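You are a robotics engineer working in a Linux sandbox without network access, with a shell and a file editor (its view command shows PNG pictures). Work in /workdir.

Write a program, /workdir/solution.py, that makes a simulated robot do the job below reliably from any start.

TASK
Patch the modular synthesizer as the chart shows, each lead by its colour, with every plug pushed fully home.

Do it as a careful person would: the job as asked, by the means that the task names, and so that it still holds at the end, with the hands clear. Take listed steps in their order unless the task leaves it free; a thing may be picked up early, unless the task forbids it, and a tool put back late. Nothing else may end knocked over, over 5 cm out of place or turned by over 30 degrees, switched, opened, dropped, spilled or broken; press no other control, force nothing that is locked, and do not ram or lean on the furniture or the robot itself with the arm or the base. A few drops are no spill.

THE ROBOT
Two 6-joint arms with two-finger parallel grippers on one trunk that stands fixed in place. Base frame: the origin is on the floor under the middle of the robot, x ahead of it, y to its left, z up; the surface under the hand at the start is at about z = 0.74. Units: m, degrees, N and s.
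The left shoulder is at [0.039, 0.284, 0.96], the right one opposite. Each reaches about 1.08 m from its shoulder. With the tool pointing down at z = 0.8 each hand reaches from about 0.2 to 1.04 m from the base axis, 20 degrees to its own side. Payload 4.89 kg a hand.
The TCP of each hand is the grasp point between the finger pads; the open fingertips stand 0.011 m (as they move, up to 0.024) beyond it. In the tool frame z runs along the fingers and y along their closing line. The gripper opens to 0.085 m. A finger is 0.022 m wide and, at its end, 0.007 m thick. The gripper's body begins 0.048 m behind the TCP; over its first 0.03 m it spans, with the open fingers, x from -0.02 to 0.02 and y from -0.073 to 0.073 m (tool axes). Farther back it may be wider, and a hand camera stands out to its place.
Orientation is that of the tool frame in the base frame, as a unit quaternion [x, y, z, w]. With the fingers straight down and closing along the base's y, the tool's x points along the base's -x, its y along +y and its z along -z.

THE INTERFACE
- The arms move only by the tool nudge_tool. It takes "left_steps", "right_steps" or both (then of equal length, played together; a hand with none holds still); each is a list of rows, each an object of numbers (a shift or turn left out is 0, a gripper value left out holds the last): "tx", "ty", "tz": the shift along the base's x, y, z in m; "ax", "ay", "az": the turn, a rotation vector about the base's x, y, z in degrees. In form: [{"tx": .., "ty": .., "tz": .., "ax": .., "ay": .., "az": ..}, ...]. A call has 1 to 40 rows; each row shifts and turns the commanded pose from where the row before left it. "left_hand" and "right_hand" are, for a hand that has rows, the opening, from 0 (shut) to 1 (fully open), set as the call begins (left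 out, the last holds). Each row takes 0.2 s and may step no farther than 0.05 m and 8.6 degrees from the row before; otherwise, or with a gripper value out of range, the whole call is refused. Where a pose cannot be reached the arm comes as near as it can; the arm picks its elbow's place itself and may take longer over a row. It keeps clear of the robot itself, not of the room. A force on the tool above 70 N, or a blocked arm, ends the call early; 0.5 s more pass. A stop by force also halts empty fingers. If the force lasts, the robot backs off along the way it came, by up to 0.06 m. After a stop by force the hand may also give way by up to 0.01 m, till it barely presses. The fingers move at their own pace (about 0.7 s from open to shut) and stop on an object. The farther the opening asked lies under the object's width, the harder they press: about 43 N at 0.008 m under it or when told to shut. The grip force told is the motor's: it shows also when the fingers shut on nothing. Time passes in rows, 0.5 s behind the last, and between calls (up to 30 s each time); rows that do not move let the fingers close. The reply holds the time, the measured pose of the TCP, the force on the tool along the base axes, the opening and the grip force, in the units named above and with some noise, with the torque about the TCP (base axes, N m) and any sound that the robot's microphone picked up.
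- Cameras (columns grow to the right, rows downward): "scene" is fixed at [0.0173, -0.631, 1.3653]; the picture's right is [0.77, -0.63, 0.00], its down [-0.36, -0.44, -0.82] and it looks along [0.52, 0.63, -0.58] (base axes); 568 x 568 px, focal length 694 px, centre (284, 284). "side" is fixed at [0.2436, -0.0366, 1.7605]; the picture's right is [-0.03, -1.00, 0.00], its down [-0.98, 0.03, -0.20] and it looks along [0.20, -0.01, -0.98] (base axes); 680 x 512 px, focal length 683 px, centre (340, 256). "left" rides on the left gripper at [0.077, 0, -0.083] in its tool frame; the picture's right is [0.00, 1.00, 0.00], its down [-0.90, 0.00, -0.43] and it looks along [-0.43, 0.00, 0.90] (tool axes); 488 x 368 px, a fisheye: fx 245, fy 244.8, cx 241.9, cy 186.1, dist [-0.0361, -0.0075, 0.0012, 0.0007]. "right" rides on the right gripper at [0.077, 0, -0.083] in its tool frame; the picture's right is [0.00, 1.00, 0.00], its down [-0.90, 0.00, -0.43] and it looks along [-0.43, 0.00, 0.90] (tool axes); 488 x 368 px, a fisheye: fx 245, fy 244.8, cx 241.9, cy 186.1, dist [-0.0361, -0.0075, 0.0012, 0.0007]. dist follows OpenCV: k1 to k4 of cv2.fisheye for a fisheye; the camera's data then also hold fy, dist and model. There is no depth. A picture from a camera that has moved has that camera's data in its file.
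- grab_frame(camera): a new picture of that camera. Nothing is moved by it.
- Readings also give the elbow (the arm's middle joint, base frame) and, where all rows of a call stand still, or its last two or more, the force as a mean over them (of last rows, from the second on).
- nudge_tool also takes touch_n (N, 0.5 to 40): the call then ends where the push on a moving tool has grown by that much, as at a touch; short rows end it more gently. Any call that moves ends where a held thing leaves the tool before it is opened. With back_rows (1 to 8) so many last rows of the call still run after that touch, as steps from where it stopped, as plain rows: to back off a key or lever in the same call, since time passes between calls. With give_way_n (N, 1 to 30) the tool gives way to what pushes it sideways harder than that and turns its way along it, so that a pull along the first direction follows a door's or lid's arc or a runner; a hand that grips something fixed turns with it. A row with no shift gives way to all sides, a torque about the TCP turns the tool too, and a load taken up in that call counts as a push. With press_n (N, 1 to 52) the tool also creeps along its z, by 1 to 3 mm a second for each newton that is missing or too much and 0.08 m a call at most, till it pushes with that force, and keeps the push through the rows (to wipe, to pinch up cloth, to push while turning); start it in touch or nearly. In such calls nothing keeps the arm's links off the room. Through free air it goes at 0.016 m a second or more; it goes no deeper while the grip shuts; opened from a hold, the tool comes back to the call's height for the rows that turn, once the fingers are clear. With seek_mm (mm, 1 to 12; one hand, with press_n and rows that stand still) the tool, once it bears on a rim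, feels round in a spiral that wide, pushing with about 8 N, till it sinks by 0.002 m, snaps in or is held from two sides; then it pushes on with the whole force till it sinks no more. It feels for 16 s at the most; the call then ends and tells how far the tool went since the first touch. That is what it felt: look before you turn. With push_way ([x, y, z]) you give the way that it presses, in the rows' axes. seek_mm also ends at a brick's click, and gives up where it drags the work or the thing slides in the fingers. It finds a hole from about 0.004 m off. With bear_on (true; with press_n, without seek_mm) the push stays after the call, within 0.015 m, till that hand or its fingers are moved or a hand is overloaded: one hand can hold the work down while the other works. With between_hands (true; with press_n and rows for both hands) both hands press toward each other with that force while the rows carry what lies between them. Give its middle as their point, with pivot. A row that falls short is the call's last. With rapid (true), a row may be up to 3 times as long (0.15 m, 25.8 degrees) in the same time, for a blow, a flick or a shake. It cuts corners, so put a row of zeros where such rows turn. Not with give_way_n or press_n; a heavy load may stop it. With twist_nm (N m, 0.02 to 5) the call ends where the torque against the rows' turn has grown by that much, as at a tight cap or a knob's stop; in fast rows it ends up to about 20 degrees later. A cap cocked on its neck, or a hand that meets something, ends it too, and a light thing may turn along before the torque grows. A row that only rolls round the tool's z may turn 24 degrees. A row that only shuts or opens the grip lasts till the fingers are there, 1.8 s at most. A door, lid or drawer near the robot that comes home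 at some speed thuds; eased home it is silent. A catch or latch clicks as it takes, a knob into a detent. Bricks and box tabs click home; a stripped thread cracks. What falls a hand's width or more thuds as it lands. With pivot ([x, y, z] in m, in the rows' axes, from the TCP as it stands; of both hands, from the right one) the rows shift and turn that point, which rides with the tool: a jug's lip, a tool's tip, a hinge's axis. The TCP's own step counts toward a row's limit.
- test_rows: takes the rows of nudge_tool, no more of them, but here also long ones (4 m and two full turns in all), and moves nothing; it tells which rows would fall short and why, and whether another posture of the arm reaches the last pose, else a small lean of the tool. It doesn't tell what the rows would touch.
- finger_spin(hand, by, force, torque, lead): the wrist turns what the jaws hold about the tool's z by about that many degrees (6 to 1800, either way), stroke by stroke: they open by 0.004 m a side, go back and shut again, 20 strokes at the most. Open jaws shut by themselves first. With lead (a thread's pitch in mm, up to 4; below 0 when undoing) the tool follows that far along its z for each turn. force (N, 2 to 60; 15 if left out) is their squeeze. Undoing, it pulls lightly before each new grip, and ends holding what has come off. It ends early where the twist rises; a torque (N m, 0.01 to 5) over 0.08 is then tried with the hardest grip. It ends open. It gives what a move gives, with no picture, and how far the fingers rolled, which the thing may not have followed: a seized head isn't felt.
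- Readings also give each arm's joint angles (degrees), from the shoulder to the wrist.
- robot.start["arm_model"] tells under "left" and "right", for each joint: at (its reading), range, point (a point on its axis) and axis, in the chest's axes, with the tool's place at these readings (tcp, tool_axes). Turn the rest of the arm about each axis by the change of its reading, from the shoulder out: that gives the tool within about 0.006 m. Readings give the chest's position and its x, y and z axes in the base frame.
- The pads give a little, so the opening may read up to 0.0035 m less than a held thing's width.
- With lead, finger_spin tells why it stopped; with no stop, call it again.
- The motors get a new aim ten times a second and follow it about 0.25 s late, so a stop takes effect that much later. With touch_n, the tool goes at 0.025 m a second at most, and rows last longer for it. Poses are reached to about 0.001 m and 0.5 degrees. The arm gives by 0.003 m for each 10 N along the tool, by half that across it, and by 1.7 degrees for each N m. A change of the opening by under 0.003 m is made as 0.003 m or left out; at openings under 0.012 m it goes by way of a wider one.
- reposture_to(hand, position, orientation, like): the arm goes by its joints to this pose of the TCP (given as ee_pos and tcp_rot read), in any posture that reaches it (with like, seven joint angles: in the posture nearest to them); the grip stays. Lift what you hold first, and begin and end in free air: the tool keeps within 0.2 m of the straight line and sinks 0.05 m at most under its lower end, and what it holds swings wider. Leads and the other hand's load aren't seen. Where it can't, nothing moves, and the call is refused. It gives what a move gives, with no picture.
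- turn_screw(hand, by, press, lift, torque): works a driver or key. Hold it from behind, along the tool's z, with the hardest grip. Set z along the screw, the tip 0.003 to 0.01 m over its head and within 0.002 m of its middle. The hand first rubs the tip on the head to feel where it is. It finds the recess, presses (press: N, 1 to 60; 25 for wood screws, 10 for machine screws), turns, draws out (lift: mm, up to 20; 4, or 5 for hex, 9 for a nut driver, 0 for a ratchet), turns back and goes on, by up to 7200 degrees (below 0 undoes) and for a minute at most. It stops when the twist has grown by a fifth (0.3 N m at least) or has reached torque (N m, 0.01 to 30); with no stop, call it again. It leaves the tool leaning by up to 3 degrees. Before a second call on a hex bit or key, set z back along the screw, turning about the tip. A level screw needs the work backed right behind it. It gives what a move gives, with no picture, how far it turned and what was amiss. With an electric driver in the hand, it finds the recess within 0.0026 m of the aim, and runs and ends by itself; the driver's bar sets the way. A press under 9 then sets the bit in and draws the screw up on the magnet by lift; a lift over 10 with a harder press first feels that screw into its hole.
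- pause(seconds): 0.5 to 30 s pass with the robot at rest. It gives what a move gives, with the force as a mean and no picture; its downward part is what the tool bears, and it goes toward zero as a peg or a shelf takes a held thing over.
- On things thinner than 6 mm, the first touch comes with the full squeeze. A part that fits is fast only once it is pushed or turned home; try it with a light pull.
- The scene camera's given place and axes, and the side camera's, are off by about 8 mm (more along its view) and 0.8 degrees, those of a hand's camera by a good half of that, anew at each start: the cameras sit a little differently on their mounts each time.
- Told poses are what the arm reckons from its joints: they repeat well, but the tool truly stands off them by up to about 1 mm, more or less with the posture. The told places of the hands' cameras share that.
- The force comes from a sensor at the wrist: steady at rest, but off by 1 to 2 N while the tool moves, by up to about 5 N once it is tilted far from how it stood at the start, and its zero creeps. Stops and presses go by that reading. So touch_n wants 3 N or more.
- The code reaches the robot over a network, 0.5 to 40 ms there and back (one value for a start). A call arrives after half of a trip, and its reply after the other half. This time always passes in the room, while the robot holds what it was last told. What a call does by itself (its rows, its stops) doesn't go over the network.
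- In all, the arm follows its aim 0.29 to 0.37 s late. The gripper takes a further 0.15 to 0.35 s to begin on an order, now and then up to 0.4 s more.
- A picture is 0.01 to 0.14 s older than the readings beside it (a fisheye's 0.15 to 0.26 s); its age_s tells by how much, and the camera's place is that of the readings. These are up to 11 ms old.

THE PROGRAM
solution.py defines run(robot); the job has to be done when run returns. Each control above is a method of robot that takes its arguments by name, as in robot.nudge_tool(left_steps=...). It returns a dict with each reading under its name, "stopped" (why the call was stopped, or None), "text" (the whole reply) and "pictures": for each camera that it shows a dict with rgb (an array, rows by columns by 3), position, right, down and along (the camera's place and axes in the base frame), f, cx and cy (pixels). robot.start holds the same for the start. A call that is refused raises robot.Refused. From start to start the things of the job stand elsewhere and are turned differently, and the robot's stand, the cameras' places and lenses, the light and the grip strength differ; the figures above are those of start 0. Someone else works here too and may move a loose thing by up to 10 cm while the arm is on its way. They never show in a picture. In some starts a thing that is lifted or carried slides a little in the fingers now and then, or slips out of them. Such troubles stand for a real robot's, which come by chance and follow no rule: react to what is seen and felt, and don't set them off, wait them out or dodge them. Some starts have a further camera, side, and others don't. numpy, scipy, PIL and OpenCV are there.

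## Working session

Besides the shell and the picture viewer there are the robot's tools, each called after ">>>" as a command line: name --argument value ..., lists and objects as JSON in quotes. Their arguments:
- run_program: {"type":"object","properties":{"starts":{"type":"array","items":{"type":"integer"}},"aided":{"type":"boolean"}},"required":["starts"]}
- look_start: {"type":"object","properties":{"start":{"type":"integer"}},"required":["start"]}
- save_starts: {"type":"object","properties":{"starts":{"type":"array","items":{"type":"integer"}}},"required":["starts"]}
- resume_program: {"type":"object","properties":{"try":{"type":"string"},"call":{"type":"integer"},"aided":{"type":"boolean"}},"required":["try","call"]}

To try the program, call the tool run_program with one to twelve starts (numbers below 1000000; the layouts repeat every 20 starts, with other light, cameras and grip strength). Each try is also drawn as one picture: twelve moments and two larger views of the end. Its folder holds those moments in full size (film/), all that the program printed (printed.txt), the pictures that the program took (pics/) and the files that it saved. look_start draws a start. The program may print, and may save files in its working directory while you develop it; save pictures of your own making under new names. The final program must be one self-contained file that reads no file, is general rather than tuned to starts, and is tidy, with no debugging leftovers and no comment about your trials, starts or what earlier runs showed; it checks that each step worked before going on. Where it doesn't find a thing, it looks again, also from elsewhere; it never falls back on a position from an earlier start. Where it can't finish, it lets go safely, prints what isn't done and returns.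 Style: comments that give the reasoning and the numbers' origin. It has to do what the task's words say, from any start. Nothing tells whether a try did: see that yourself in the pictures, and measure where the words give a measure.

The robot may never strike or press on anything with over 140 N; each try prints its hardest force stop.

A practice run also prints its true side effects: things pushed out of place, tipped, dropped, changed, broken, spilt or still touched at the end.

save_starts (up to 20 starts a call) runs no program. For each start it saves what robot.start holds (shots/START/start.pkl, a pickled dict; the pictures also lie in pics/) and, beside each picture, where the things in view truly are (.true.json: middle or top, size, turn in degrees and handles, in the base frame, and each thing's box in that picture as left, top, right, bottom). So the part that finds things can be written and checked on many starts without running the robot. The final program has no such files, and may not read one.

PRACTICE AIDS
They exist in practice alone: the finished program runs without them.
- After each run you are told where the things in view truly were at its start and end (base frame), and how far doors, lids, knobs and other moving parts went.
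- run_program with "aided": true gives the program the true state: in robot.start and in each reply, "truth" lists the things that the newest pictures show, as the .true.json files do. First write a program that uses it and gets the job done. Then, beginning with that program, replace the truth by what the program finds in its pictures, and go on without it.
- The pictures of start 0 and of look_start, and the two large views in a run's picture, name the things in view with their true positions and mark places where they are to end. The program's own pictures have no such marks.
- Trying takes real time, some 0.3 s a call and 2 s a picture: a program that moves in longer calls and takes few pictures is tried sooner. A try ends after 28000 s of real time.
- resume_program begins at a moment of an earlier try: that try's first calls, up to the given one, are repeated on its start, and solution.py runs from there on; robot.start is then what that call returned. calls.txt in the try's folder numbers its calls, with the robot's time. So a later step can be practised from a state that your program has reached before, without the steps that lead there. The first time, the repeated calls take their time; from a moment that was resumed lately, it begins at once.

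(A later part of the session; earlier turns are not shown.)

```bash
cd /workdir && cat src/a_base.py src/b_view.py src/c_boards.py
```

```text
import cv2
import numpy as np
from scipy import ndimage, optimize
from scipy.spatial import cKDTree
from scipy.spatial.transform import Rotation

UP = np.array([0.0, 0.0, 1.0])
HANDS = ("left", "right")
OTHER = {"left": "right", "right": "left"}
SIDE = {"left": 1.0, "right": -1.0}     # sign of y on the hand's own side
TABLE_Z = 0.74
FULL_OPEN = 0.085


def unit(v):
    return v / np.linalg.norm(v, axis=-1, keepdims=True)


def heading(degrees):
    """The level unit vector at this angle from the base's x."""
    a = np.radians(degrees)
    return np.array([np.cos(a), np.sin(a), 0.0])


def turn(rotvec):
    return Rotation.from_rotvec(rotvec).as_matrix()


def angle_between(a, b):
    return np.degrees(np.arccos(np.clip(unit(a) @ unit(b), -1, 1)))


def aim(yaw, lean):
    """Tool axes with the fingers leaning from straight down toward `yaw`.

    The camera rides on the side that faces away from `yaw`.
    """
    down = np.diag([-1.0, 1.0, -1.0])
    return turn(UP * np.radians(yaw)) @ turn([0, -np.radians(lean), 0]) @ down


def ramp(x, zero, one):
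    return np.clip((x - zero) / (one - zero), 0.0, 1.0)


# ---------------------------------------------------------------- robot shape

def finger_reach(width):
    """How far the fingertips stand beyond the TCP: they swing on 57 mm links."""
    return 0.024 - 0.057 + np.sqrt(0.057 ** 2 - (width / 2 - 0.005) ** 2)


def finger_boxes(width):
    """The two fingers as (low corner, high corner) in the tool frame."""
    tip, inner = finger_reach(width), width / 2
    return [(np.array([-0.011, y, tip - 0.044]), np.array([0.011, y + 0.013, tip]))
            for y in (inner, -inner - 0.013)]


def chain(a, b, radius, count):
    """Spheres (x, y, z, radius) from a to b; a and b may be stacks of points."""
    t = np.linspace(0, 1, count)[:, None]
    centres = np.asarray(a)[..., None, :] * (1 - t) + np.asarray(b)[..., None, :] * t
    return np.concatenate([centres, np.full(centres.shape[:-1] + (1,), radius)], -1)


def gripper_spheres(width):
    """The gripper behind its fingers, in the tool frame, as measured from side views."""
    tip, half, opened = finger_reach(width), width / 2, width / FULL_OPEN
    parts = [chain([0, -0.022, -0.070], [0, 0.022, -0.070], 0.024, 3),         # palm
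             chain([0, 0, -0.110], [0, 0, -0.240], 0.040, 6),                   # motor and wrist
             chain([-0.043, 0, -0.092], [-0.043, 0, -0.112], 0.026, 2),         # box at its back
             chain([0.082, 0, -0.098], [0.082, 0, -0.098], 0.023, 1)]           # camera
    for s in (1, -1):
        knuckle = [0, s * (0.057 + 0.010 * opened), -0.067 - 0.019 * opened]
        parts.append(chain([0, s * (half + 0.022), tip - 0.051], knuckle, 0.013, 5))
        parts.append(chain([0, s * (half + 0.004), tip - 0.050], [0, s * 0.013, -0.060], 0.016, 3))
    return np.concatenate(parts)


def finger_points(width):
    """Points on the fingers' outlines, as spheres of no size."""
    grids = [np.stack(np.meshgrid(*map(np.linspace, lo, hi, (3, 2, 4))), -1).reshape(-1, 3)
             for lo, hi in finger_boxes(width)]
    return np.pad(np.concatenate(grids), ((0, 0), (0, 1)))


def placed(spheres, p, R):
    """Tool-frame spheres at one pose or at a stack of poses."""
    centres = p[..., None, :] + spheres[:, :3] @ np.swapaxes(R, -1, -2)
    radii = np.broadcast_to(spheres[:, 3:], centres.shape[:-1] + (1,))
    return np.concatenate([centres, radii], -1)


class Arm:
    """Closed-form kinematics of one arm, in the elbow-up posture that it starts in."""

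    def __init__(self, model, chest):
        point, axis = np.array(model["point"]) + chest, np.array(model["axis"])
        tcp, across = np.array(model["tcp"]) + chest, axis[1]

        def in_plane(v):
            return np.linalg.norm(v - (v @ across) * across)

        wrist = point[5] + ((tcp - point[5]) @ axis[5]) * axis[5]
        self.base, self.sense = point[0], np.sign(axis[0][2])
        self.offset = (wrist - self.base) @ across
        self.upper, self.fore = in_plane(point[3] - point[1]), in_plane(point[4] - point[3])
        self.link, self.tool = np.linalg.norm(wrist - point[5]), np.linalg.norm(tcp - wrist)
        self.limits = np.delete(np.array(model["range"]), 2, 0)     # the third entry is no joint

    def solve(self, p, R):
        """Joint angles (NaN out of reach) and the links' spheres for a stack of poses."""
        x, z = R[..., 0], R[..., 2]
        wrist = p - self.tool * z
        d = wrist - self.base
        with np.errstate(invalid="ignore"):
            swing = np.arctan2(d[:, 1], d[:, 0]) - np.arcsin(self.offset / np.hypot(d[:, 0], d[:, 1]))
            out = np.stack([np.cos(swing), np.sin(swing), 0 * swing], -1)
            across = np.cross(UP, out)
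            link = unit(np.cross(z, across))
            cuff = wrist - self.link * link
            r, h = ((cuff - self.base) * out).sum(-1), cuff[:, 2] - self.base[2]
            bend = np.arccos((r * r + h * h - self.upper ** 2 - self.fore ** 2) / (2 * self.upper * self.fore))
        lift = np.arctan2(r, h) - np.arctan2(self.fore * np.sin(bend), self.upper + self.fore * np.cos(bend))
        pitch = lift + bend + np.arctan2(link[:, 2], (link * out).sum(-1))
        tilt = np.pi / 2 - self.sense * np.arcsin((z * across).sum(-1))
        roll = -self.sense * np.arctan2((np.cross(link, x) * z).sum(-1), -(link * x).sum(-1))
        joints = np.degrees(np.stack([self.sense * swing, lift, bend, pitch, tilt, roll], -1))
        elbow = self.base + self.upper * (np.sin(lift)[:, None] * out + np.cos(lift)[:, None] * UP)
        aside = self.offset * across
        spheres = np.concatenate([chain(self.base + aside, elbow + aside, 0.062, 6),
                                  chain(elbow, cuff - aside, 0.055, 8),
                                  chain(cuff - 1.2 * aside, cuff, 0.050, 4),
                                  chain(cuff - 0.02 * link, wrist, 0.050, 4),
                                  chain(wrist - 0.02 * z, wrist, 0.048, 2)], 1)
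        return joints, spheres

    def slack(self, joints):
        """Degrees left to the nearest joint stop; a near-straight elbow counts as one."""
        room = np.minimum(joints - self.limits[:, 0], self.limits[:, 1] - joints).min(-1)
        return np.nan_to_num(np.minimum(room, joints[:, 2] - 15), nan=-90.0)


def poses_between(start, goal, count):
    """Poses evenly spaced on the straight move from `start` to `goal`, without the start itself."""
    t = np.arange(1, count + 1)[:, None] / count
    rotvec = Rotation.from_matrix(goal[1] @ start[1].T).as_rotvec()
    return start[0] + t * (goal[0] - start[0]), turn(t * rotvec) @ start[1]


def poses_along(start, goals, step, degrees):
    """Poses on straight moves through `goals`, at most `step` and `degrees` apart."""
    legs = []
    for a, b in zip([start] + goals, goals):
        angle = np.degrees(Rotation.from_matrix(b[1] @ a[1].T).magnitude())
        legs.append(poses_between(a, b, int(max(np.linalg.norm(b[0] - a[0]) / step, angle / degrees)) + 1))
    return tuple(np.concatenate(part) for part in zip(*legs))


# -------------------------------------------------------------------- cameras

FAR = 10.0


class Lens:
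    """What belongs to one hand's camera: its fisheye model, mounting error and colour cast."""

    def __init__(self, picture):
        self.focal = np.array([picture["f"], picture.get("fy", picture["f"])])
        self.centre = np.array([picture["cx"], picture["cy"]])
        self.k = np.array(picture.get("dist", np.zeros(4)))
        self.mount = np.zeros(6)        # rotation vector and shift, in the camera's axes
        self.gain = np.ones(3, np.float32)
        rows, cols = picture["rgb"].shape[:2]
        m = (np.stack(np.meshgrid(np.arange(cols), np.arange(rows)), -1) - self.centre) / self.focal
        radius = np.maximum(np.linalg.norm(m, axis=-1), 1e-9)
        table = np.linspace(0, 1.5, 1500)
        theta = np.interp(radius, self.distort(table), table)
        self.rays = np.dstack([m * (np.sin(theta) / radius)[..., None], np.cos(theta)])
        self.lit = radius < 1.02        # the fisheye's image circle; the corners are black

    def distort(self, theta):
        t = theta * theta
        return theta * (1 + t * (self.k[0] + t * (self.k[1] + t * (self.k[2] + t * self.k[3]))))

    def pixel(self, q):
        r = np.maximum(np.hypot(q[..., 0], q[..., 1]), 1e-9)
        theta = np.minimum(np.arctan2(r, q[..., 2]), 1.5)
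        return q[..., :2] * (self.distort(theta) / r)[..., None] * self.focal + self.centre


class View:
    """One picture of a hand's camera, with the shape of the robot when it was taken."""

    def __init__(self, hand, picture, lens, grippers, links):
        self.hand, self.lens, self.raw = hand, lens, picture["rgb"]
        self.grippers, self.links = grippers, links     # {hand: (p, R, width)}, other arm's spheres
        u, _, vt = np.linalg.svd(np.array([picture[k] for k in ("right", "down", "along")]).T)
        self.told = (np.array(picture["position"]), u @ vt)
        self.refresh()

    def refresh(self):
        """Apply the lens's present calibration."""
        self.eye, self.axes = self.mounted(self.lens.mount)
        self.rgb = self.raw.astype(np.float32) * self.lens.gain
        self.cache = {}

    def mounted(self, error):
        eye, axes = self.told
        return eye + axes @ error[3:], axes @ turn(error[:3])

    def pixel(self, points):
        return self.lens.pixel((points - self.eye) @ self.axes)

    def rays(self, window=np.s_[:, :]):
        return self.lens.rays[window] @ self.axes.T

    def sample(self, image, points, smooth=True):
        """Values of `image` where the points appear; zero outside the picture."""
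        uv = self.pixel(points).astype(np.float32).reshape(-1, 2)
        n = len(uv)
        grid = np.pad(uv, ((0, -n % 1024), (0, 0))).reshape(-1, 1024, 2)    # remap wants a 2-D map
        got = cv2.remap(image, grid, None, cv2.INTER_LINEAR if smooth else cv2.INTER_NEAREST)
        return got.reshape((-1,) + image.shape[2:])[:n].reshape(points.shape[:-1] + image.shape[2:])

    def free_range(self):
        """How far each pixel sees before it meets the robot; zero in the black corners."""
        if "range" not in self.cache:
            rays = self.rays(np.s_[::2, ::2]).astype(np.float32)
            depth = np.where(self.lens.lit[::2, ::2], FAR, 0.0)
            spheres = [self.links]
            for p, R, width in self.grippers.values():
                body = placed(gripper_spheres(width), p, R)
                spheres.append(body[np.linalg.norm(body[:, :3] - self.eye, axis=1) > body[:, 3] + 0.008])
                for lo, hi in finger_boxes(width):
                    depth = np.minimum(depth, box_depth((self.eye - p) @ R, rays @ R, lo - 0.0005, hi + 0.0005))
            spheres = np.concatenate(spheres)
            distances = np.linalg.norm(spheres[:, :3] - self.eye, axis=1)
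            cones = np.sqrt(1 - np.minimum((spheres[:, 3] + 0.003) / distances, 1) ** 2)
            hit = rays @ unit(spheres[:, :3] - self.eye).T.astype(np.float32) > cones
            depth = np.minimum(depth, np.where(hit, (distances - spheres[:, 3]).astype(np.float32), FAR).min(-1))
            size = self.raw.shape[1::-1]
            self.cache["range"] = cv2.resize(depth.astype(np.float32), size, interpolation=cv2.INTER_NEAREST)
        return self.cache["range"]

    def open_pixels(self):
        """1 where the picture surely shows the room and not the robot, else 0."""
        if "open" not in self.cache:
            self.cache["open"] = cv2.erode((self.free_range() == FAR).astype(np.float32), np.ones((7, 7)))
        return self.cache["open"]

    def sees(self, points):
        return self.sample(self.free_range(), points, False) > np.linalg.norm(points - self.eye, axis=-1)


def box_depth(origin, rays, lo, hi):
    """Distance along each ray to an axis-aligned box; infinite where it misses."""
    with np.errstate(divide="ignore", invalid="ignore"):
        a, b = (lo - origin) / rays, (hi - origin) / rays
    enter, leave = np.minimum(a, b).max(-1), np.maximum(a, b).min(-1)
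    return np.where((enter <= leave) & (leave > 0), enter, np.inf)


def balance_colours(lens, views):
    """Set the gains that make the grey table, most of any overhead picture, neutral."""
    pixels = np.concatenate([v.raw[v.open_pixels() > 0] for v in views]).astype(np.float32)
    level = np.median(pixels, axis=0)
    for spread in (0.3, 0.15):
        level = np.median(pixels[np.abs(pixels / level - 1).max(1) < spread], axis=0)
    lens.gain = (1 / level).astype(np.float32)


# ------------------------------------------------------- synthesizer and chart
# Both stand on the table, so each has a place (x, y, yaw). Their own frames have x to
# the back, y to the left and z up from the table. Sizes and colours were measured in
# rectified pictures; colours are relative to the table's grey.

MODULE_COLOURS = [(1.5, 1.5, 1.55), (0.45, 0.45, 0.45), (1.65, 1.6, 1.4), (0.65, 0.8, 1.0), (1.5, 1.5, 1.55)]
JACKS = [(module, row) for row in ("rear", "front") for module in range(5)]

MODULE_PITCH = 0.056
JACK_ROWS = {"rear": -0.0045, "front": -0.0445}
PANEL_HEIGHT, JACK_HEIGHT, KNOB_HEIGHT = 0.050, 0.052, 0.064
SYNTH_HALF = np.array([0.067, 0.150])

CHART_LEAN = np.radians(28)
CHART_PITCH = 0.0775
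CHART_ROWS = {"rear": 0.163, "front": 0.107}
CHART_HALF_WIDTH, CHART_LENGTH = 0.21, 0.30


def to_base(place, local):
    """Points of a thing's own frame in the base frame; `place` may be a stack."""
    x, y, yaw = (np.asarray(place)[..., i, None] for i in range(3))
    c, s = np.cos(np.radians(yaw)), np.sin(np.radians(yaw))
    a, b, z = np.asarray(local, x.dtype).reshape(-1, 3).T
    points = np.stack(np.broadcast_arrays(x + c * a - s * b, y + s * a + c * b, TABLE_Z + z), -1)
    return points.reshape(np.shape(place)[:-1] + np.shape(local))


def to_own(place, points):
    return (points - [place[0], place[1], TABLE_Z]) @ turn(UP * np.radians(place[2]))


def on_panel(jack):
    return np.array([JACK_ROWS[jack[1]], (2 - jack[0]) * MODULE_PITCH, JACK_HEIGHT])


def on_chart(left, up):
    return [up * np.sin(CHART_LEAN), left, up * np.cos(CHART_LEAN)]


def synth_pattern():
    """Points on the five modules, the wooden cheeks and the table round them, with their colours."""
    spots = []
    for back in (-0.052, -0.030, 0.008, 0.052):
        for module, colour in enumerate(MODULE_COLOURS):
            spots += [([back, (2 - module) * MODULE_PITCH + side, PANEL_HEIGHT], colour) for side in (-0.018, 0.018)]
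        spots += [([back, side, PANEL_HEIGHT], (1.0, 0.66, 0.45)) for side in (-0.145, 0.145)]
    for back in (-0.085, 0.085):
        spots += [([back, (2 - module) * MODULE_PITCH, PANEL_HEIGHT], (0.8, 0.8, 0.8)) for module in range(5)]
    return tuple(np.array(column) for column in zip(*spots))


def chart_pattern():
    """Points on the chart's drawing of the modules and on its white margin, with their colours."""
    spots = []
    for module, colour in enumerate(MODULE_COLOURS):
        middle = (2 - module) * CHART_PITCH
        for up in (0.087, 0.130, 0.190, 0.232):
            spots += [(on_chart(middle + side, up), colour) for side in (-0.031, 0.031)]
        for side in (-0.018, 0.018):
            spots.append((on_chart(middle + side, 0.213), (0.45, 0.45, 0.45)))      # a drawn knob
            spots += [(on_chart(middle + side, up), (1.6, 1.6, 1.6)) for up in (0.012, 0.072)]
    return tuple(np.array(column) for column in zip(*spots))


def tones(rgb):
    """Brightness and warmth, in a form in which a change of light only adds a constant."""
    log = np.log(rgb + 0.1)
    return np.stack([log.mean(-1), 1.5 * (log[..., 0] - log[..., 2])], -1).astype(np.float32)


def likeness(views, pattern, places):
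    """Correlation of the pattern with the pictures at each place, weighted by what is in view."""
    local, expected = pattern[0], tones(pattern[1])
    points = to_base(places.astype(np.float32), local)
    total, weight = 0.0, 0.3        # a glimpse of a corner must not score like a full view
    for view in views:
        if "tones" not in view.cache:
            view.cache["tones"] = np.dstack([tones(cv2.GaussianBlur(view.rgb, (0, 0), 1.0)), view.open_pixels()])
        seen = view.sample(view.cache["tones"], points)
        w = (seen[..., 2:] > 0.99).astype(np.float32)
        n = np.maximum(w.sum(1, keepdims=True), 1)
        a, b = (w * (t - (w * t).sum(1, keepdims=True) / n) for t in (seen[..., :2], expected))
        share = (n[:, 0, 0] / len(local)) ** 2
        total = total + share * (a * b).sum((1, 2)) / np.sqrt((a * a).sum((1, 2)) * (b * b).sum((1, 2)) + 1e-3)
        weight = weight + share
    return total / weight


def locate(views, pattern, middle, spread):
    """The best place for a pattern within `spread` of `middle`, coarse to fine, and its score."""
    def grid(centre, half, step):
        axes = [c + s * np.arange(-round(h / s), round(h / s) + 1) for c, h, s in zip(centre, half, step)]
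        return np.stack(np.meshgrid(*axes), -1).reshape(-1, 3)

    def ranked(places):
        scores = np.concatenate([likeness(views, pattern, places[k:k + 5000]) for k in range(0, len(places), 5000)])
        order = np.argsort(-scores)
        return places[order], scores[order]

    step = np.array([0.015, 0.015, 8.0])
    places, scores = ranked(grid(middle, spread, step))
    for keep in (12, 2):
        places, scores = ranked(np.concatenate([grid(p, step, step / 3) for p in places[:keep]]))
        step = step / 3
    return places[0], float(scores[0])


RING_PIXEL = 0.00035


def ring_filters(radius=0.007, count=8):
    """An orthonormal set of zero-mean round patterns, and the disc that they cover."""
    n = int(radius / RING_PIXEL) + 1
    r = np.hypot(*np.mgrid[-n:n + 1, -n:n + 1]) * RING_PIXEL / radius
    window = np.sqrt(ramp(r, 1.0, 0.85))
    waves = np.linalg.qr(np.stack([(window * np.cos(np.pi * k * r)).ravel() for k in range(count)], 1))[0]
    return [(window * wave.reshape(r.shape)).astype(np.float32) for wave in waves.T], (window ** 2).astype(np.float32)


def find_rings(view, place, reach):
    """Pixels of the jacks' centres, sought within `reach` of where `place` puts them.

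    A jack's metal ring is lighter or darker than its module and may flash in the light, so
    what is sought is only roundness: the share of the contrast that round patterns explain.
    """
    filters, disc = ring_filters()
    rim, n = len(disc) // 2, int(reach / RING_PIXEL)
    offsets = np.stack(np.mgrid[-n - rim:n + rim + 1, -n - rim:n + rim + 1], -1) * RING_PIXEL
    offsets = np.pad(offsets, ((0, 0), (0, 0), (0, 1)))
    grey, maps = view.rgb.mean(-1), {}
    for jack in JACKS:
        points = to_base(place, on_panel(jack) + offsets)
        if view.sample(view.open_pixels(), points[n:-n:4, n:-n:4]).min() < 0.5:
            continue
        patch = view.sample(grey, points)
        patch -= patch.mean()
        parts = [cv2.matchTemplate(patch, f, cv2.TM_CCORR) ** 2 for f in filters]
        contrast = cv2.matchTemplate(patch * patch, disc, cv2.TM_CCORR) - parts[0]
        maps[jack] = sum(parts[1:]) / (contrast + 0.001 * disc.sum())
    if not maps:
        return {}
    # All jacks are off by about the same shift; that keeps a printed "O" from passing for one.
    near = int(0.003 / RING_PIXEL)
    common = sum(ndimage.gaussian_filter(ndimage.maximum_filter(m, near), near / 2) for m in maps.values())
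    i0, j0 = np.unravel_index(common.argmax(), common.shape)
    around = np.hypot(*(np.indices(common.shape) - np.array([i0, j0])[:, None, None])) < 1.5 * near
    found = {}
    for jack, m in maps.items():
        i, j = np.unravel_index((m * around).argmax(), m.shape)
        if m[i, j] > 0.5 and 0 < i < 2 * n and 0 < j < 2 * n and m[i, j] == m[i - 1:i + 2, j - 1:j + 2].max():
            shift = [k - n + (a - c) / (2 * (a - 2 * b + c) - 1e-9)
                     for k, (a, b, c) in ((i, m[i - 1:i + 2, j]), (j, m[i, j - 1:j + 2]))]
            found[jack] = view.pixel(to_base(place, on_panel(jack) + np.append(shift, 0) * RING_PIXEL))
    return found


def fit_panel(views, place, reach, lenses=()):
    """Refine the synthesizer's place from its jack rings, and with it the given lenses' mounts.

    Returns the place and how many ring sightings agree with it.
    """
    sightings = [(view, rings) for view in views for rings in [find_rings(view, place, reach)] if len(rings) > 1]
    if not sightings:
        return place, 0
    local = [np.array([on_panel(jack) for jack in rings]) for _, rings in sightings]
    pixels = [np.array(list(rings.values())) for _, rings in sightings]
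    # Unknowns are in units of their expected size: the mounts are off by about 0.5 degrees and
    # 5 mm, and the arm's reckoning by about half a millimetre in each single picture.
    place_unit, mount_unit = np.array([0.01, 0.01, 3.0]), np.repeat([0.008, 0.005], 3)
    arm_unit = np.repeat([0.0008, 0.0004], 3)

    def unpack(x):
        blocks = x[3:].reshape(-1, 6)
        return place + x[:3] * place_unit, blocks[:len(lenses)] * mount_unit, blocks[len(lenses):] * arm_unit

    def misses(x):
        where, mounts, wobbles = unpack(x)
        out = []
        for (view, _), points, uv, wobble in zip(sightings, local, pixels, wobbles):
            mount = mounts[lenses.index(view.lens)] if view.lens in lenses else view.lens.mount
            eye, axes = view.mounted(mount + wobble)
            out.append(view.lens.pixel((to_base(where, points) - eye) @ axes) - uv)
        return np.concatenate(out)

    def residuals(x):
        e = misses(x) / 0.2     # a ring's centre is found to about 0.2 pixels
        return np.concatenate([(e / (1 + (e * e).sum(1, keepdims=True) / 9) ** 0.25).ravel(), x])

    x = optimize.least_squares(residuals, np.zeros(3 + 6 * (len(lenses) + len(sightings))), max_nfev=25).x
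    where, mounts, _ = unpack(x)
    agree = int((np.linalg.norm(misses(x), axis=1) < 1.0).sum())
    for lens, mount in zip(lenses, mounts):
        lens.mount = mount
    return where, agree
```

```bash
cd /workdir && cat src/d_plugs.py src/e_room.py
```

```text
# ---------------------------------------------------------------------- plugs

# Hue (degrees) and saturation of each lead once the table is made neutral. Shade and blur
# change a pixel's brightness but leave its hue within about 3 degrees.
LEAD_COLOURS = {"red": (2.0, 0.65), "orange": (22.0, 0.76), "yellow": (46.5, 0.76),
                "green": (133.0, 0.52), "blue": (222.5, 0.63)}

PIN_LENGTH, BARREL_LENGTH, BARREL_RADIUS = 0.014, 0.024, 0.006
# The outline as (distance behind the barrel's face, radius): barrel, strain relief, start of the cord.
OUTLINE = np.array([(s, BARREL_RADIUS) for s in (0.002, 0.004, 0.008, 0.012, 0.017, 0.021)]
                   + [(0.029, 0.0038), (0.033, 0.0032), (0.038, 0.0022), (0.041, 0.0022)])


class Plug:
    """A plug by the middle of its barrel's face and the way from there to its cord."""

    def __init__(self, face, back, score=0.0):
        self.face, self.back, self.score = face, back, score
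        self.tip, self.middle = face - PIN_LENGTH * back, face + BARREL_LENGTH / 2 * back

    def carried(self, p, R):
        """This plug, given in a tool frame, in the base frame."""
        return Plug(p + R @ self.face, R @ self.back, self.score)

    def seen_from(self, p, R):
        return Plug((self.face - p) @ R, self.back @ R, self.score)


def coloured(view, colour):
    """For each pixel, the share of it that a lead of this colour covers."""
    if colour not in view.cache:
        hue, saturation, value = cv2.split(cv2.cvtColor(cv2.GaussianBlur(view.rgb, (0, 0), 0.5), cv2.COLOR_RGB2HSV))
        own_hue, own_saturation = LEAD_COLOURS[colour]
        chroma = saturation * value * ramp(np.abs((hue - own_hue + 180) % 360 - 180), 12, 7)
        # Saturation tells a lead from duller things (the 0.1 mutes the grain in black parts);
        # the comparison with the nearby peak puts the edge halfway whatever lies behind it.
        strong = chroma / (value + 0.1) / (0.92 * own_saturation)
        edge = chroma / (cv2.dilate(chroma, np.ones((5, 5))) + 0.01)
        view.cache[colour] = np.minimum(np.minimum(strong, edge / 0.9), 1).astype(np.float32)
    return view.cache[colour]


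def signed_distance(share, zoom):
    """Distance in pixels to the half-share edge, positive inside, on a grid `zoom` times finer."""
    inside = (cv2.resize(share, None, fx=zoom, fy=zoom, interpolation=cv2.INTER_LINEAR) > 0.5).astype(np.uint8)
    inner, outer = (np.minimum(cv2.distanceTransform(m, cv2.DIST_L2, 5), 1000) for m in (inside, 1 - inside))
    return np.where(inside, inner - 0.5, 0.5 - outer) / zoom


def barrel_points(views, colour, lo, hi):
    """The likeliest points in a box to lie in a barrel: of the right thickness from all sides."""
    points = np.stack(np.meshgrid(*[np.arange(a, b, 0.004, np.float32) for a, b in zip(lo, hi)]), -1).reshape(-1, 3)
    hits = np.zeros(len(points))
    for view in views:
        hits += view.sample(coloured(view, colour), points) > 0.5
    points = points[hits >= 2]
    if not len(points):
        return []
    total, weight = 0.0, 0.5
    for view in views:
        depth = signed_distance(coloured(view, colour), 1).astype(np.float32)
        radius = BARREL_RADIUS * view.lens.focal[0] / np.linalg.norm(points - view.eye, axis=1)
        own, around = (view.sample(m, points) / radius for m in (depth, cv2.dilate(depth, np.ones((9, 9)))))
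        seen = view.sees(points)
        total = total + seen * ramp(own, 0.25, 0.75) * ramp(around, 1.8, 1.3)
        weight = weight + seen
    score, best = total / weight, []
    while len(best) < 10 and score.max() > 0.2:
        best.append(points[score.argmax()])
        score[np.linalg.norm(points - best[-1], axis=1) < 0.015] = 0
    return best


def picture_axes(view, face, back):
    """Across and along a plug as the camera sees it, and how far its face bulges out in that view."""
    sight = unit(face - view.eye)
    across = unit(np.cross(back, sight) + 1e-9)
    return across, np.cross(sight, across), BARREL_RADIUS * np.abs((back * sight).sum(-1, keepdims=True))


def plug_score(views, colour, face, back):
    """For stacks of poses: near 1 where all views show a blunt barrel, alone, with a thin tail."""
    parts = {"barrel": [(s, a) for s in (0.003, 0.009, 0.015, 0.021) for a in (-0.003, 0.003)],
             "tail": [(0.029, 0), (0.035, 0), (0.041, 0)],
             "beside": [(s, a) for s in (0.003, 0.012, 0.021) for a in (-0.0095, 0.0095)],
             "neck": [(0.039, -0.0045), (0.039, 0.0045)],
             "ahead": [(0, -0.003), (0, 0.003)]}
    s, a = np.concatenate(list(parts.values())).astype(np.float32).T[..., None]
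    part = np.repeat(list(parts), [len(spots) for spots in parts.values()])
    filled, count = 0.0, 0.0
    for view in views:
        across, along, bulge = (v[:, None] for v in picture_axes(view, face, back))
        points = face[:, None] + s * back[:, None] + a * across - (part == "ahead")[:, None] * (bulge + 0.004) * along
        share, seen = ramp(view.sample(coloured(view, colour), points), 0.2, 0.6), view.sees(points)
        filled, count = filled + share * seen, count + seen

    def share_of(name):
        return filled[:, part == name].sum(1) / (count[:, part == name].sum(1) + 0.1)

    # A bent cord may cover one side of the neck; only a thick thing covers both.
    neck = (filled / (count + 0.1))[:, part == "neck"].min(1)
    return (share_of("barrel") * (0.3 + 0.7 * share_of("tail"))
            * ramp(share_of("beside"), 0.6, 0) * (1 - neck) * (1 - 0.8 * share_of("ahead")))


def fit_plug(views, colour, plug, pads=None):
    """Lay a plug's outline on the colour's edges in all views.

    `pads` is the pose of a hand that holds it; its pads keep the plug in their middle plane.
    """
    zoom, maps = 3, []
    for view in views:
        half = int(0.045 * view.lens.focal[0] / np.linalg.norm(plug.middle - view.eye))
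        corner = np.round(view.pixel(plug.middle)) - half
        crop = cv2.getRectSubPix(coloured(view, colour), (2 * half + 1,) * 2, tuple(map(float, corner + half)))
        maps.append((corner, signed_distance(crop, zoom)))
    sideways = np.linalg.svd(plug.back[None])[2][1:]
    arc = np.radians([50, 62, 118, 130])[:, None]       # the pin hides the middle of the face's rim

    def pose(x):
        return plug.face + 0.01 * x[:3], unit(plug.back + 0.3 * x[3:] @ sideways)

    def outline(view, face, back):
        across, along, bulge = picture_axes(view, face, back)
        sides = [face + OUTLINE[:, :1] * back + k * OUTLINE[:, 1:] * across for k in (-1, 1)]
        return np.concatenate(sides + [face + BARREL_RADIUS * np.cos(arc) * across - bulge * np.sin(arc) * along])

    def residuals(x, seen, tolerance):
        face, back = pose(x)
        out = [x]
        for view, (corner, distance), use in zip(views, maps, seen):
            uv = (view.pixel(outline(view, face, back)[use]) - corner + 0.5) * zoom - 0.5
            e = ndimage.map_coordinates(distance, uv.T[::-1], order=1, mode="nearest") / 0.5    # good to half a pixel
            out.append(e / np.sqrt(1 + (e / tolerance) ** 2))
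        if pads is not None:
            out.append([(face - pads[0]) @ pads[1][:, 1] / 0.0002, back @ pads[1][:, 1] / 0.005])
        return np.concatenate(out)

    x = np.zeros(5)
    for tolerance in (6.0, 2.0):
        seen = [view.sees(outline(view, *pose(x))) for view in views]
        x = optimize.least_squares(lambda y: residuals(y - 1, seen, tolerance), x + 1, diff_step=0.01, max_nfev=20).x - 1
    face, back = pose(x)
    return Plug(face, back, float(plug_score(views, colour, face[None], back[None])[0]))


def all_ways(count=300):
    """Unit vectors spread evenly over the sphere."""
    z, a = np.linspace(-1, 1, count), np.arange(count) * np.pi * (3 - np.sqrt(5))
    return np.stack([np.sqrt(1 - z * z) * np.cos(a), np.sqrt(1 - z * z) * np.sin(a), z], -1)


def find_plugs(views, colour, lo, hi):
    """The plugs of this colour in a box, in any attitude, the surest first."""
    backs = np.repeat(all_ways(), 6, 0)
    behind = np.tile(np.linspace(0.003, 0.023, 6), len(backs) // 6)[:, None]
    found = []
    for point in barrel_points(views, colour, lo, hi):
        faces = point - behind * backs
        scores = plug_score(views, colour, faces, backs)
        if scores.max() > 0.25:
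            found.append(fit_plug(views, colour, Plug(faces[scores.argmax()], backs[scores.argmax()])))
    distinct = []
    for plug in sorted(found, key=lambda p: -p.score):
        if all(np.linalg.norm(plug.middle - other.middle) > 0.011 for other in distinct):
            distinct.append(plug)
    return distinct


# ------------------------------------------------------------ chart's reading

def read_chart(views, place):
    """{colour: its two jacks, left one first}, or None unless every drawn lead has two clear ends."""
    ring = [(0.0055 * np.cos(a), 0.0055 * np.sin(a)) for a in np.arange(8) * np.pi / 4]     # dots are 8.5 mm in radius
    shifts = np.arange(-0.010, 0.0101, 0.002)
    local = np.array([[[on_chart((2 - module) * CHART_PITCH + a + left, CHART_ROWS[row] + b + up) for a, b in ring]
                       for module, row in JACKS] for left in shifts for up in shifts])
    points = to_base(place, local)
    filled, count = 0.0, 0.1
    for view in views:
        seen = view.sees(points)
        filled = filled + np.stack([(seen * (view.sample(coloured(view, c), points) > 0.5)).sum(-1) for c in LEAD_COLOURS], -1)
        count = count + seen.sum(-1, keepdims=True)
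    shares = filled / count
    shares = shares[shares.max(-1).sum(-1).argmax()]
    # A drawn cord that only crosses a jack covers under a third of the ring, a dot most of it.
    if ((shares.max(-1) > 0.35) & (shares.max(-1) < 0.6)).any():
        return None
    ends = {c: sorted(jack for jack, share in zip(JACKS, column) if share >= 0.6) for c, column in zip(LEAD_COLOURS, shares.T)}
    patch = {colour: jacks for colour, jacks in ends.items() if jacks}
    return patch if patch and all(len(jacks) == 2 for jacks in patch.values()) else None


# ------------------------------------------------------------------ obstacles

CELL = 0.01
GRID_ORIGIN = np.array([0.0, -0.85, TABLE_Z])
GRID_SHAPE = (120, 171, 40)
CHART_DEPTH = 0.193


def bare(view):
    """1 where a pixel shows bare table: wide, smooth and grey, which a pale label or cap is not."""
    if "bare" not in view.cache:
        _, saturation, value = cv2.split(cv2.cvtColor(cv2.GaussianBlur(view.rgb, (0, 0), 1.2), cv2.COLOR_RGB2HSV))
        slope = np.hypot(*np.gradient(np.log(value + 0.1)))
        smooth = (saturation < 0.13) & (value > 0.35) & (slope < 0.03) & (view.open_pixels() > 0)
        labels, _ = ndimage.label(ndimage.binary_opening(smooth, iterations=1))
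        wide = (np.bincount(labels.ravel()) > 2500)[labels] & (labels > 0)
        view.cache["bare"] = ndimage.binary_dilation(wide).astype(np.float32)
    return view.cache["bare"]


def box_distance(points, lo, hi):
    outside = np.maximum(np.subtract(lo, points), np.subtract(points, hi))
    return np.linalg.norm(np.maximum(outside, 0), axis=-1) + np.minimum(outside.max(-1), 0)


class Room:
    """What stands on the table: the synthesizer and chart by their sizes, the rest as carved from views.

    A point is free if some view shows bare table behind it, and solid if every view that
    should show table behind it shows something else.
    """

    def __init__(self, views, synth, chart):
        self.synth = synth
        cells = GRID_ORIGIN + CELL * np.stack(np.indices(GRID_SHAPE[:2] + (1,)), -1)[:, :, 0]
        covered = ~np.any([view.sample(bare(view), cells) > 0.9 for view in views], axis=0)
        # The table is convex, so what lies outside the hull of its bare part is floor.
        labels, _ = ndimage.label(~covered)
        largest = np.argwhere(labels == np.bincount(labels.ravel())[1:].argmax() + 1)
        table = cv2.fillConvexPoly(np.zeros(GRID_SHAPE[:2], np.uint8), cv2.convexHull(largest[:, ::-1].astype(np.int32)), 1)
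        self.table = table = cv2.erode(table, np.ones((3, 3)))
        covered &= (table > 0) & (np.abs(to_own(synth, cells)[..., :2]) > SYNTH_HALF + 0.02).any(-1)

        levels = np.arange(1, 26) * CELL
        points, free, judged = cells[covered][:, None] + levels[:, None] * UP, False, False
        for view in views:
            behind = view.eye + (points - view.eye) * ((view.eye[2] - TABLE_Z) / np.maximum(view.eye[2] - points[..., 2:], 1e-3))
            on_table = ndimage.map_coordinates(table, np.moveaxis((behind - GRID_ORIGIN)[..., :2] / CELL, -1, 0), order=0) > 0
            judged |= on_table & (view.sample(view.open_pixels(), points) > 0.9)
            free |= view.sample(bare(view), points) > 0.9
        solid = judged & ~free
        # A column ends at its first gap of 3 cm: a pale label may cut a shorter one into a bottle.
        unbroken = np.logical_and.accumulate(ndimage.maximum_filter1d(solid, 3, origin=-1), axis=1)
        heights = np.zeros(GRID_SHAPE[:2])
        heights[covered] = (levels * solid * unbroken).max(1)
        # Leads are left out by their lowness; the rest grows by a cell for what carving nibbled off.
        heights = ndimage.maximum_filter(np.where(heights < 0.035, -1.0, heights + CELL), 3)
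        back, left, _ = np.moveaxis(to_own(chart, cells), -1, 0)
        under_chart = (np.abs(left) < CHART_HALF_WIDTH + CELL) & (back > -CELL) & (back < CHART_DEPTH)
        heights[under_chart] = np.minimum((back + CELL) / np.tan(CHART_LEAN), CHART_LENGTH * np.cos(CHART_LEAN))[under_chart]
        self.heights = heights
        self.distance = (ndimage.distance_transform_edt(np.arange(GRID_SHAPE[2]) * CELL > heights[..., None]) - 0.5) * CELL

    def clearance(self, spheres):
        """For each sphere, the gap to the nearest thing."""
        centres = spheres[..., :3]
        own = to_own(self.synth, centres)
        gaps = [centres[..., 2] - TABLE_Z,
                box_distance(own, np.append(-SYNTH_HALF, 0), np.append(SYNTH_HALF, JACK_HEIGHT)),
                box_distance(own, [0.02, -SYNTH_HALF[1], 0], np.append(SYNTH_HALF, KNOB_HEIGHT)),
                ndimage.map_coordinates(self.distance, np.moveaxis((centres - GRID_ORIGIN) / CELL, -1, 0), order=1, mode="nearest")]
        return np.minimum.reduce(gaps) - spheres[..., 3]
```

```bash
cd /workdir && cat src/f_hands.py src/g_grasps.py
```

```text
# ---------------------------------------------------------------------- hands

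class Trouble(Exception):
    """A step did not work; the caller looks again and starts over from the present state."""


STILL = {"tx": 0.0}
ROW_KEYS = ("tx", "ty", "tz", "ax", "ay", "az")


class Hands:
    """Both arms: their pictures, what they hold, and moves that are checked before and after."""

    def __init__(self, robot):
        self.robot, self.reading = robot, robot.start
        chest = np.array(robot.start["chest position"])
        self.arms = {hand: Arm(robot.start["arm_model"][hand], chest) for hand in HANDS}
        self.lenses = {hand: Lens(robot.start["pictures"][hand]) for hand in HANDS}
        self.aimed = {hand: self.pose(hand) for hand in HANDS}      # rows go on from here, not from the reading
        self.held = {}                      # hand: its plug, in the tool frame
        self.room = None                    # unknown until the first pictures
        self.fixtures = np.zeros((0, 4))    # spheres round the plugs that are in

    def pose(self, hand):
        return np.array(self.reading[hand + "_ee_pos"]), Rotation.from_quat(self.reading[hand + "_tcp_rot"]).as_matrix()

    def width(self, hand):
        return float(np.clip(self.reading[hand + "_width"], 0, FULL_OPEN))

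    def push(self, hand):
        """The mean upward force on the tool over the still rows that end every move."""
        return self.reading.get(hand + "_mean force", self.reading[hand + "_contact_force"])[2]

    def look(self, hand):
        picture = self.robot.grab_frame(camera=hand)["pictures"][hand]
        p, R = self.pose(OTHER[hand])
        links = self.arms[OTHER[hand]].solve(p[None], R[None])[1][0]
        grippers = {h: self.pose(h) + (self.width(h),) for h in HANDS}
        return View(hand, picture, self.lenses[hand], grippers, np.nan_to_num(links))

    # ---- checking

    def margins(self, paths, width=None):
        """For each step of the hands' paths {hand: (points, axes)}, the room to spare in metres."""
        bodies, spare = {}, np.inf
        for hand in HANDS:
            points, axes = paths.get(hand) or (self.aimed[hand][0][None], self.aimed[hand][1][None])
            opening = width if width and hand in paths else self.width(hand)
            joints, links = self.arms[hand].solve(points, axes)
            body = np.concatenate([placed(gripper_spheres(opening), points, axes), np.nan_to_num(links)], 1)
            tips = finger_points(opening)
            if hand in self.held:
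                tips = np.concatenate([tips, chain(self.held[hand].tip, self.held[hand].face, 0.0, 2)])
            tips = placed(tips, points, axes)
            bodies[hand] = np.concatenate([body, tips[:, ::3]], 1)
            if hand in paths:
                # A joint's last 5 degrees are left alone; each further degree counts as 2 mm.
                spare = np.minimum(spare, (self.arms[hand].slack(joints) - 5) * 0.002)
                spare = np.minimum(spare, self.room_for(body).min(1) - 0.004)
                spare = np.minimum(spare, self.room_for(tips).min(1))
        # The robot refuses to bring its arms closer than about 2 cm.
        return np.minimum(spare, sphere_gaps(*bodies.values()).min(-1) - 0.02)

    def room_for(self, spheres):
        if self.room is None:       # nothing on the table is taller than the chart
            return spheres[..., 2] - spheres[..., 3] - np.where(spheres[..., 0] > 0.2, 1.01, TABLE_Z)
        return np.minimum(self.room.clearance(spheres), sphere_gaps(spheres, self.fixtures))

    def route(self, hand, goal, width=None):
        """Poses that lead to the goal, as directly as the room allows, or None."""
        (p0, R0), (p1, R1) = self.aimed[hand], goal
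        ends = self.margins({hand: (np.array([p0, p1]), np.array([R0, R1]))}, width)
        if ends[1] < 0:
            return None
        ways = [[]]
        for z in (max(p0[2], p1[2]), max(p0[2], p1[2]) + 0.07, 1.08, 1.16):
            up, over = np.append(p0[:2], z), np.append(p1[:2], z)
            own_side = np.array([0.40, 0.34 * SIDE[hand], z])
            ways += [[(up, R0), (over, R1)], [(up, R0), ((up + over) / 2, aim(0, 0)), (over, R1)],
                     [(up, R0), (own_side, aim(0, 0)), (over, R1)]]
        # Keep 2 cm clear on the way, except close to an end that is itself tighter.
        for wish in (0.02, 0.005):
            for way in ways:
                points, axes = poses_along((p0, R0), way + [goal], 0.02, 4)
                need = np.minimum.reduce([end - 0.002 + 0.1 * np.linalg.norm(points - p, axis=1) for end, p in zip(ends, (p0, p1))])
                if (self.margins({hand: (points, axes)}, width) >= np.minimum(need, wish)).all():
                    return way + [goal]
        return None

    # ---- moving

    def play(self, paths, widths=None, still=2, **options):
        """Send the paths as rows, with still rows behind them so that pictures and forces are settled."""
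        rows = {}
        for hand, (points, axes) in paths.items():
            p0, R0 = self.aimed[hand]
            turns = Rotation.from_matrix(axes @ np.swapaxes(np.concatenate([R0[None], axes[:-1]]), 1, 2))
            steps = np.hstack([np.diff(np.vstack([p0, points]), axis=0), turns.as_rotvec(degrees=True)])
            rows[hand] = [dict(zip(ROW_KEYS, map(float, step))) for step in steps] + [STILL] * still
            self.aimed[hand] = points[-1], axes[-1]
        options.update({hand + "_hand": width / FULL_OPEN for hand, width in (widths or {}).items()})
        for first in range(0, max(map(len, rows.values())), 40):
            self.reading = self.robot.nudge_tool(**{h + "_steps": r[first:first + 40] for h, r in rows.items()}, **options)
            if self.reading["stopped"]:
                self.aimed.update({hand: self.pose(hand) for hand in paths})
                break
        lost = [hand for hand in self.held if self.width(hand) < 0.008]     # a barrel reads 0.012, its cord 0.004
        for hand in lost:
            del self.held[hand]
        if lost:
            raise Trouble(f"the plug slipped out of the {lost[0]} hand")

    def arrived(self, hand, goal):
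        p, R = self.pose(hand)
        return np.linalg.norm(p - goal[0]) < 0.004 and Rotation.from_matrix(R @ goal[1].T).magnitude() < 0.04

    def follow(self, hand, way, width=None, step=0.04):
        self.play({hand: poses_along(self.aimed[hand], way, step, 8)}, width and {hand: width})
        if self.reading["stopped"] or not self.arrived(hand, way[-1]):
            self.aimed[hand] = self.pose(hand)
            raise Trouble(f"the {hand} hand fell short ({self.reading['stopped'] or 'out of reach'})")

    def go(self, hand, goals, width=None):
        """Move to the first of the goals that can be reached; False if there is none."""
        for goal in goals:
            way = self.route(hand, goal, width)
            if way:
                self.follow(hand, way, width)
                return True
        return False

    def must_go(self, hand, goals, width=None):
        if not self.go(hand, goals, width):
            raise Trouble(f"no free way for the {hand} hand")

    def go_together(self, goals):
        """Move both hands straight and in step, so that a lead between them stays slack; False if there is no room."""
        count = max(len(poses_along(self.aimed[hand], [goals[hand]], 0.03, 6)[0]) for hand in HANDS)
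        paths = {hand: poses_between(self.aimed[hand], goals[hand], count) for hand in HANDS}
        if self.margins(paths).min() < 0:
            return False
        self.play(paths)
        if self.reading["stopped"] or not all(self.arrived(hand, goals[hand]) for hand in HANDS):
            self.aimed = {hand: self.pose(hand) for hand in HANDS}
            raise Trouble(f"the hands fell short ({self.reading['stopped'] or 'out of reach'})")
        return True

    def shift(self, hand, by, step, **options):
        p, R = self.aimed[hand]
        self.play({hand: poses_along((p, R), [(p + by, R)], step, 8)}, **options)

    def wait(self, hand, seconds, width=None):
        p, R = self.aimed[hand]
        self.play({hand: (p[None], R[None])}, None if width is None else {hand: width}, still=round(seconds / 0.2))

    def release(self, hand, width):
        self.held.pop(hand, None)
        self.wait(hand, 1.0, width)


def sphere_gaps(spheres, others):
    """For each sphere, the gap to the nearest of the others."""
    apart = np.linalg.norm(spheres[..., :, None, :3] - others[..., None, :, :3], axis=-1)
    return (apart - others[..., None, :, 3]).min(-1, initial=np.inf) - spheres[..., 3]


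def viewpoint(target, yaw, lean, distance):
    """A tool pose whose camera has the target 13 degrees off the tool's z, well clear of the fingers."""
    R = aim(yaw, lean)
    sight = np.array([-np.sin(np.radians(13)), 0, np.cos(np.radians(13))])
    return target - R @ (distance * sight + [0.077, 0, -0.083]), R


# --------------------------------------------------------------------- grasps
# A grasp is told by its slant, the angle from the fingers to the pin. At 45 degrees a lying
# plug can be taken from above and later stood upright without the hand touching the panel.

BEST_SLANT = 45
APPROACH = 0.045
PAD = np.array([[-0.011, finger_reach(0.012) - 0.038], [0.011, finger_reach(0.012)]])   # (x, z) of its corners


def plug_in_pads(slant, depth):
    """A plug in the tool frame: the pads' far corner `depth` beyond its axis, 3 mm of barrel left free."""
    a = np.radians(slant)
    pin, inward = np.array([np.sin(a), 0, np.cos(a)]), np.array([-np.cos(a), 0, np.sin(a)]) * np.sign(slant)
    corners = np.array([[x, 0, PAD[1, 1]] for x in PAD[:, 0]])
    deepest = corners[(corners @ inward).argmax()]
    # Fingers that lean back from the pin end up over the barrel's middle.
    ahead = max(((corners - deepest) @ pin).max() + 0.004, 0.008)
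    return Plug(deepest - depth * inward + ahead * pin, -pin), inward


def slant_of(plug):
    return np.degrees(np.arctan2(-plug.back[0], -plug.back[2]))


def fit_to_insert(plug):
    """Whether a plug, given in the tool frame, can be pushed home as it is held."""
    axis = (plug.face + np.arange(0.0005, BARREL_LENGTH, 0.001)[:, None] * plug.back)[:, ::2]
    gripped = 0.001 * ((axis > PAD[0]) & (axis < PAD[1])).all(1).sum()
    free = min((np.array([x, 0, PAD[1, 1]]) - plug.face) @ plug.back for x in PAD[:, 0])
    return 30 < slant_of(plug) < 58 and gripped > 0.006 and free > 0.001


def grasps(hands, hand, plug, wish, width):
    """The free grasps of a plug, best first, as (cost, pose, way in, plug as it will be held).

    `wish` is the best way in. A hand may also come in skewed, to keep its knuckles off a
    bottle: the closing pads turn the plug into line.
    """
    roll, skew = (np.radians(g).reshape(-1, 1) for g in np.meshgrid(np.arange(-90, 91, 15), np.arange(-20, 21, 10)))
    ways_in = turn(roll * plug.back) @ unit(wish - (wish @ plug.back) * plug.back)
    backs = turn(skew * ways_in) @ plug.back
    frames = np.stack([backs, ways_in, np.cross(backs, ways_in)], -1)
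    found = []
    for slant, awkward in ((BEST_SLANT, 0.0), (53, 0.2), (70, 1.0), (90, 1.0), (115, 1.3), (135, 1.6),
                           (-45, 1.6), (-90, 1.4), (-135, 1.8)):
        for depth in (0.011, 0.008, 0.005, 0.004):
            own, inward = plug_in_pads(slant, depth)
            axes = frames @ np.array([own.back, inward, np.cross(own.back, inward)])
            points = plug.middle - axes @ own.middle
            cost = awkward - 60 * depth + 0.6 * np.abs(roll[:, 0]) + np.abs(skew[:, 0])
            above_table = placed(finger_points(width), points, axes)[..., 2].min(1) > TABLE_Z
            found += [(cost[k], (points[k], axes[k]), ways_in[k], own) for k in np.flatnonzero(above_table)]
    found = sorted(found, key=lambda grasp: grasp[0])[:300]
    if not found:
        return []
    points, axes, ways_in = map(np.array, zip(*[pose + (way_in,) for _, pose, way_in, _ in found]))
    closed, near, outside = (hands.margins({hand: (points - out * ways_in, axes)}, width) for out in (0, 0.012, APPROACH))
    # The fingertips all but graze the table, so room to spare is rewarded a little way out.
    roomy = np.minimum(np.minimum(near, outside), 0.012)
    free = [(grasp[0] - 50 * room,) + grasp[1:] for grasp, room, gap in zip(found, roomy, closed) if min(room, gap) > 0]
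    return sorted(free, key=lambda grasp: grasp[0])


def upright(own, yaw, tip):
    """The tool pose, facing `yaw`, that stands a held plug upright with its tip at `tip`."""
    R = aim(yaw, slant_of(own))
    return tip - R @ own.tip, R


def find_held(views, colour, pose, own):
    """A held plug in the tool frame, sought round where it was: it can only slide and turn in the pads' plane."""
    turns = turn(np.radians(np.arange(-48, 49, 6))[:, None] * [0, 1, 0])
    shifts = np.stack(np.meshgrid(np.arange(-7, 8), 0, np.arange(-7, 8)), -1).reshape(-1, 1, 3) * 0.002
    backs = np.broadcast_to(turns @ own.back, (len(shifts), len(turns), 3))
    faces = own.middle + shifts - BARREL_LENGTH / 2 * backs
    faces, backs = pose[0] + faces.reshape(-1, 3) @ pose[1].T, backs.reshape(-1, 3) @ pose[1].T
    best = plug_score(views, colour, faces, backs).argmax()
    stayed, moved = (fit_plug(views, colour, guess, pose) for guess in (own.carried(*pose), Plug(faces[best], backs[best])))
    return (moved if moved.score > stayed.score + 0.15 else stayed).seen_from(*pose)
```

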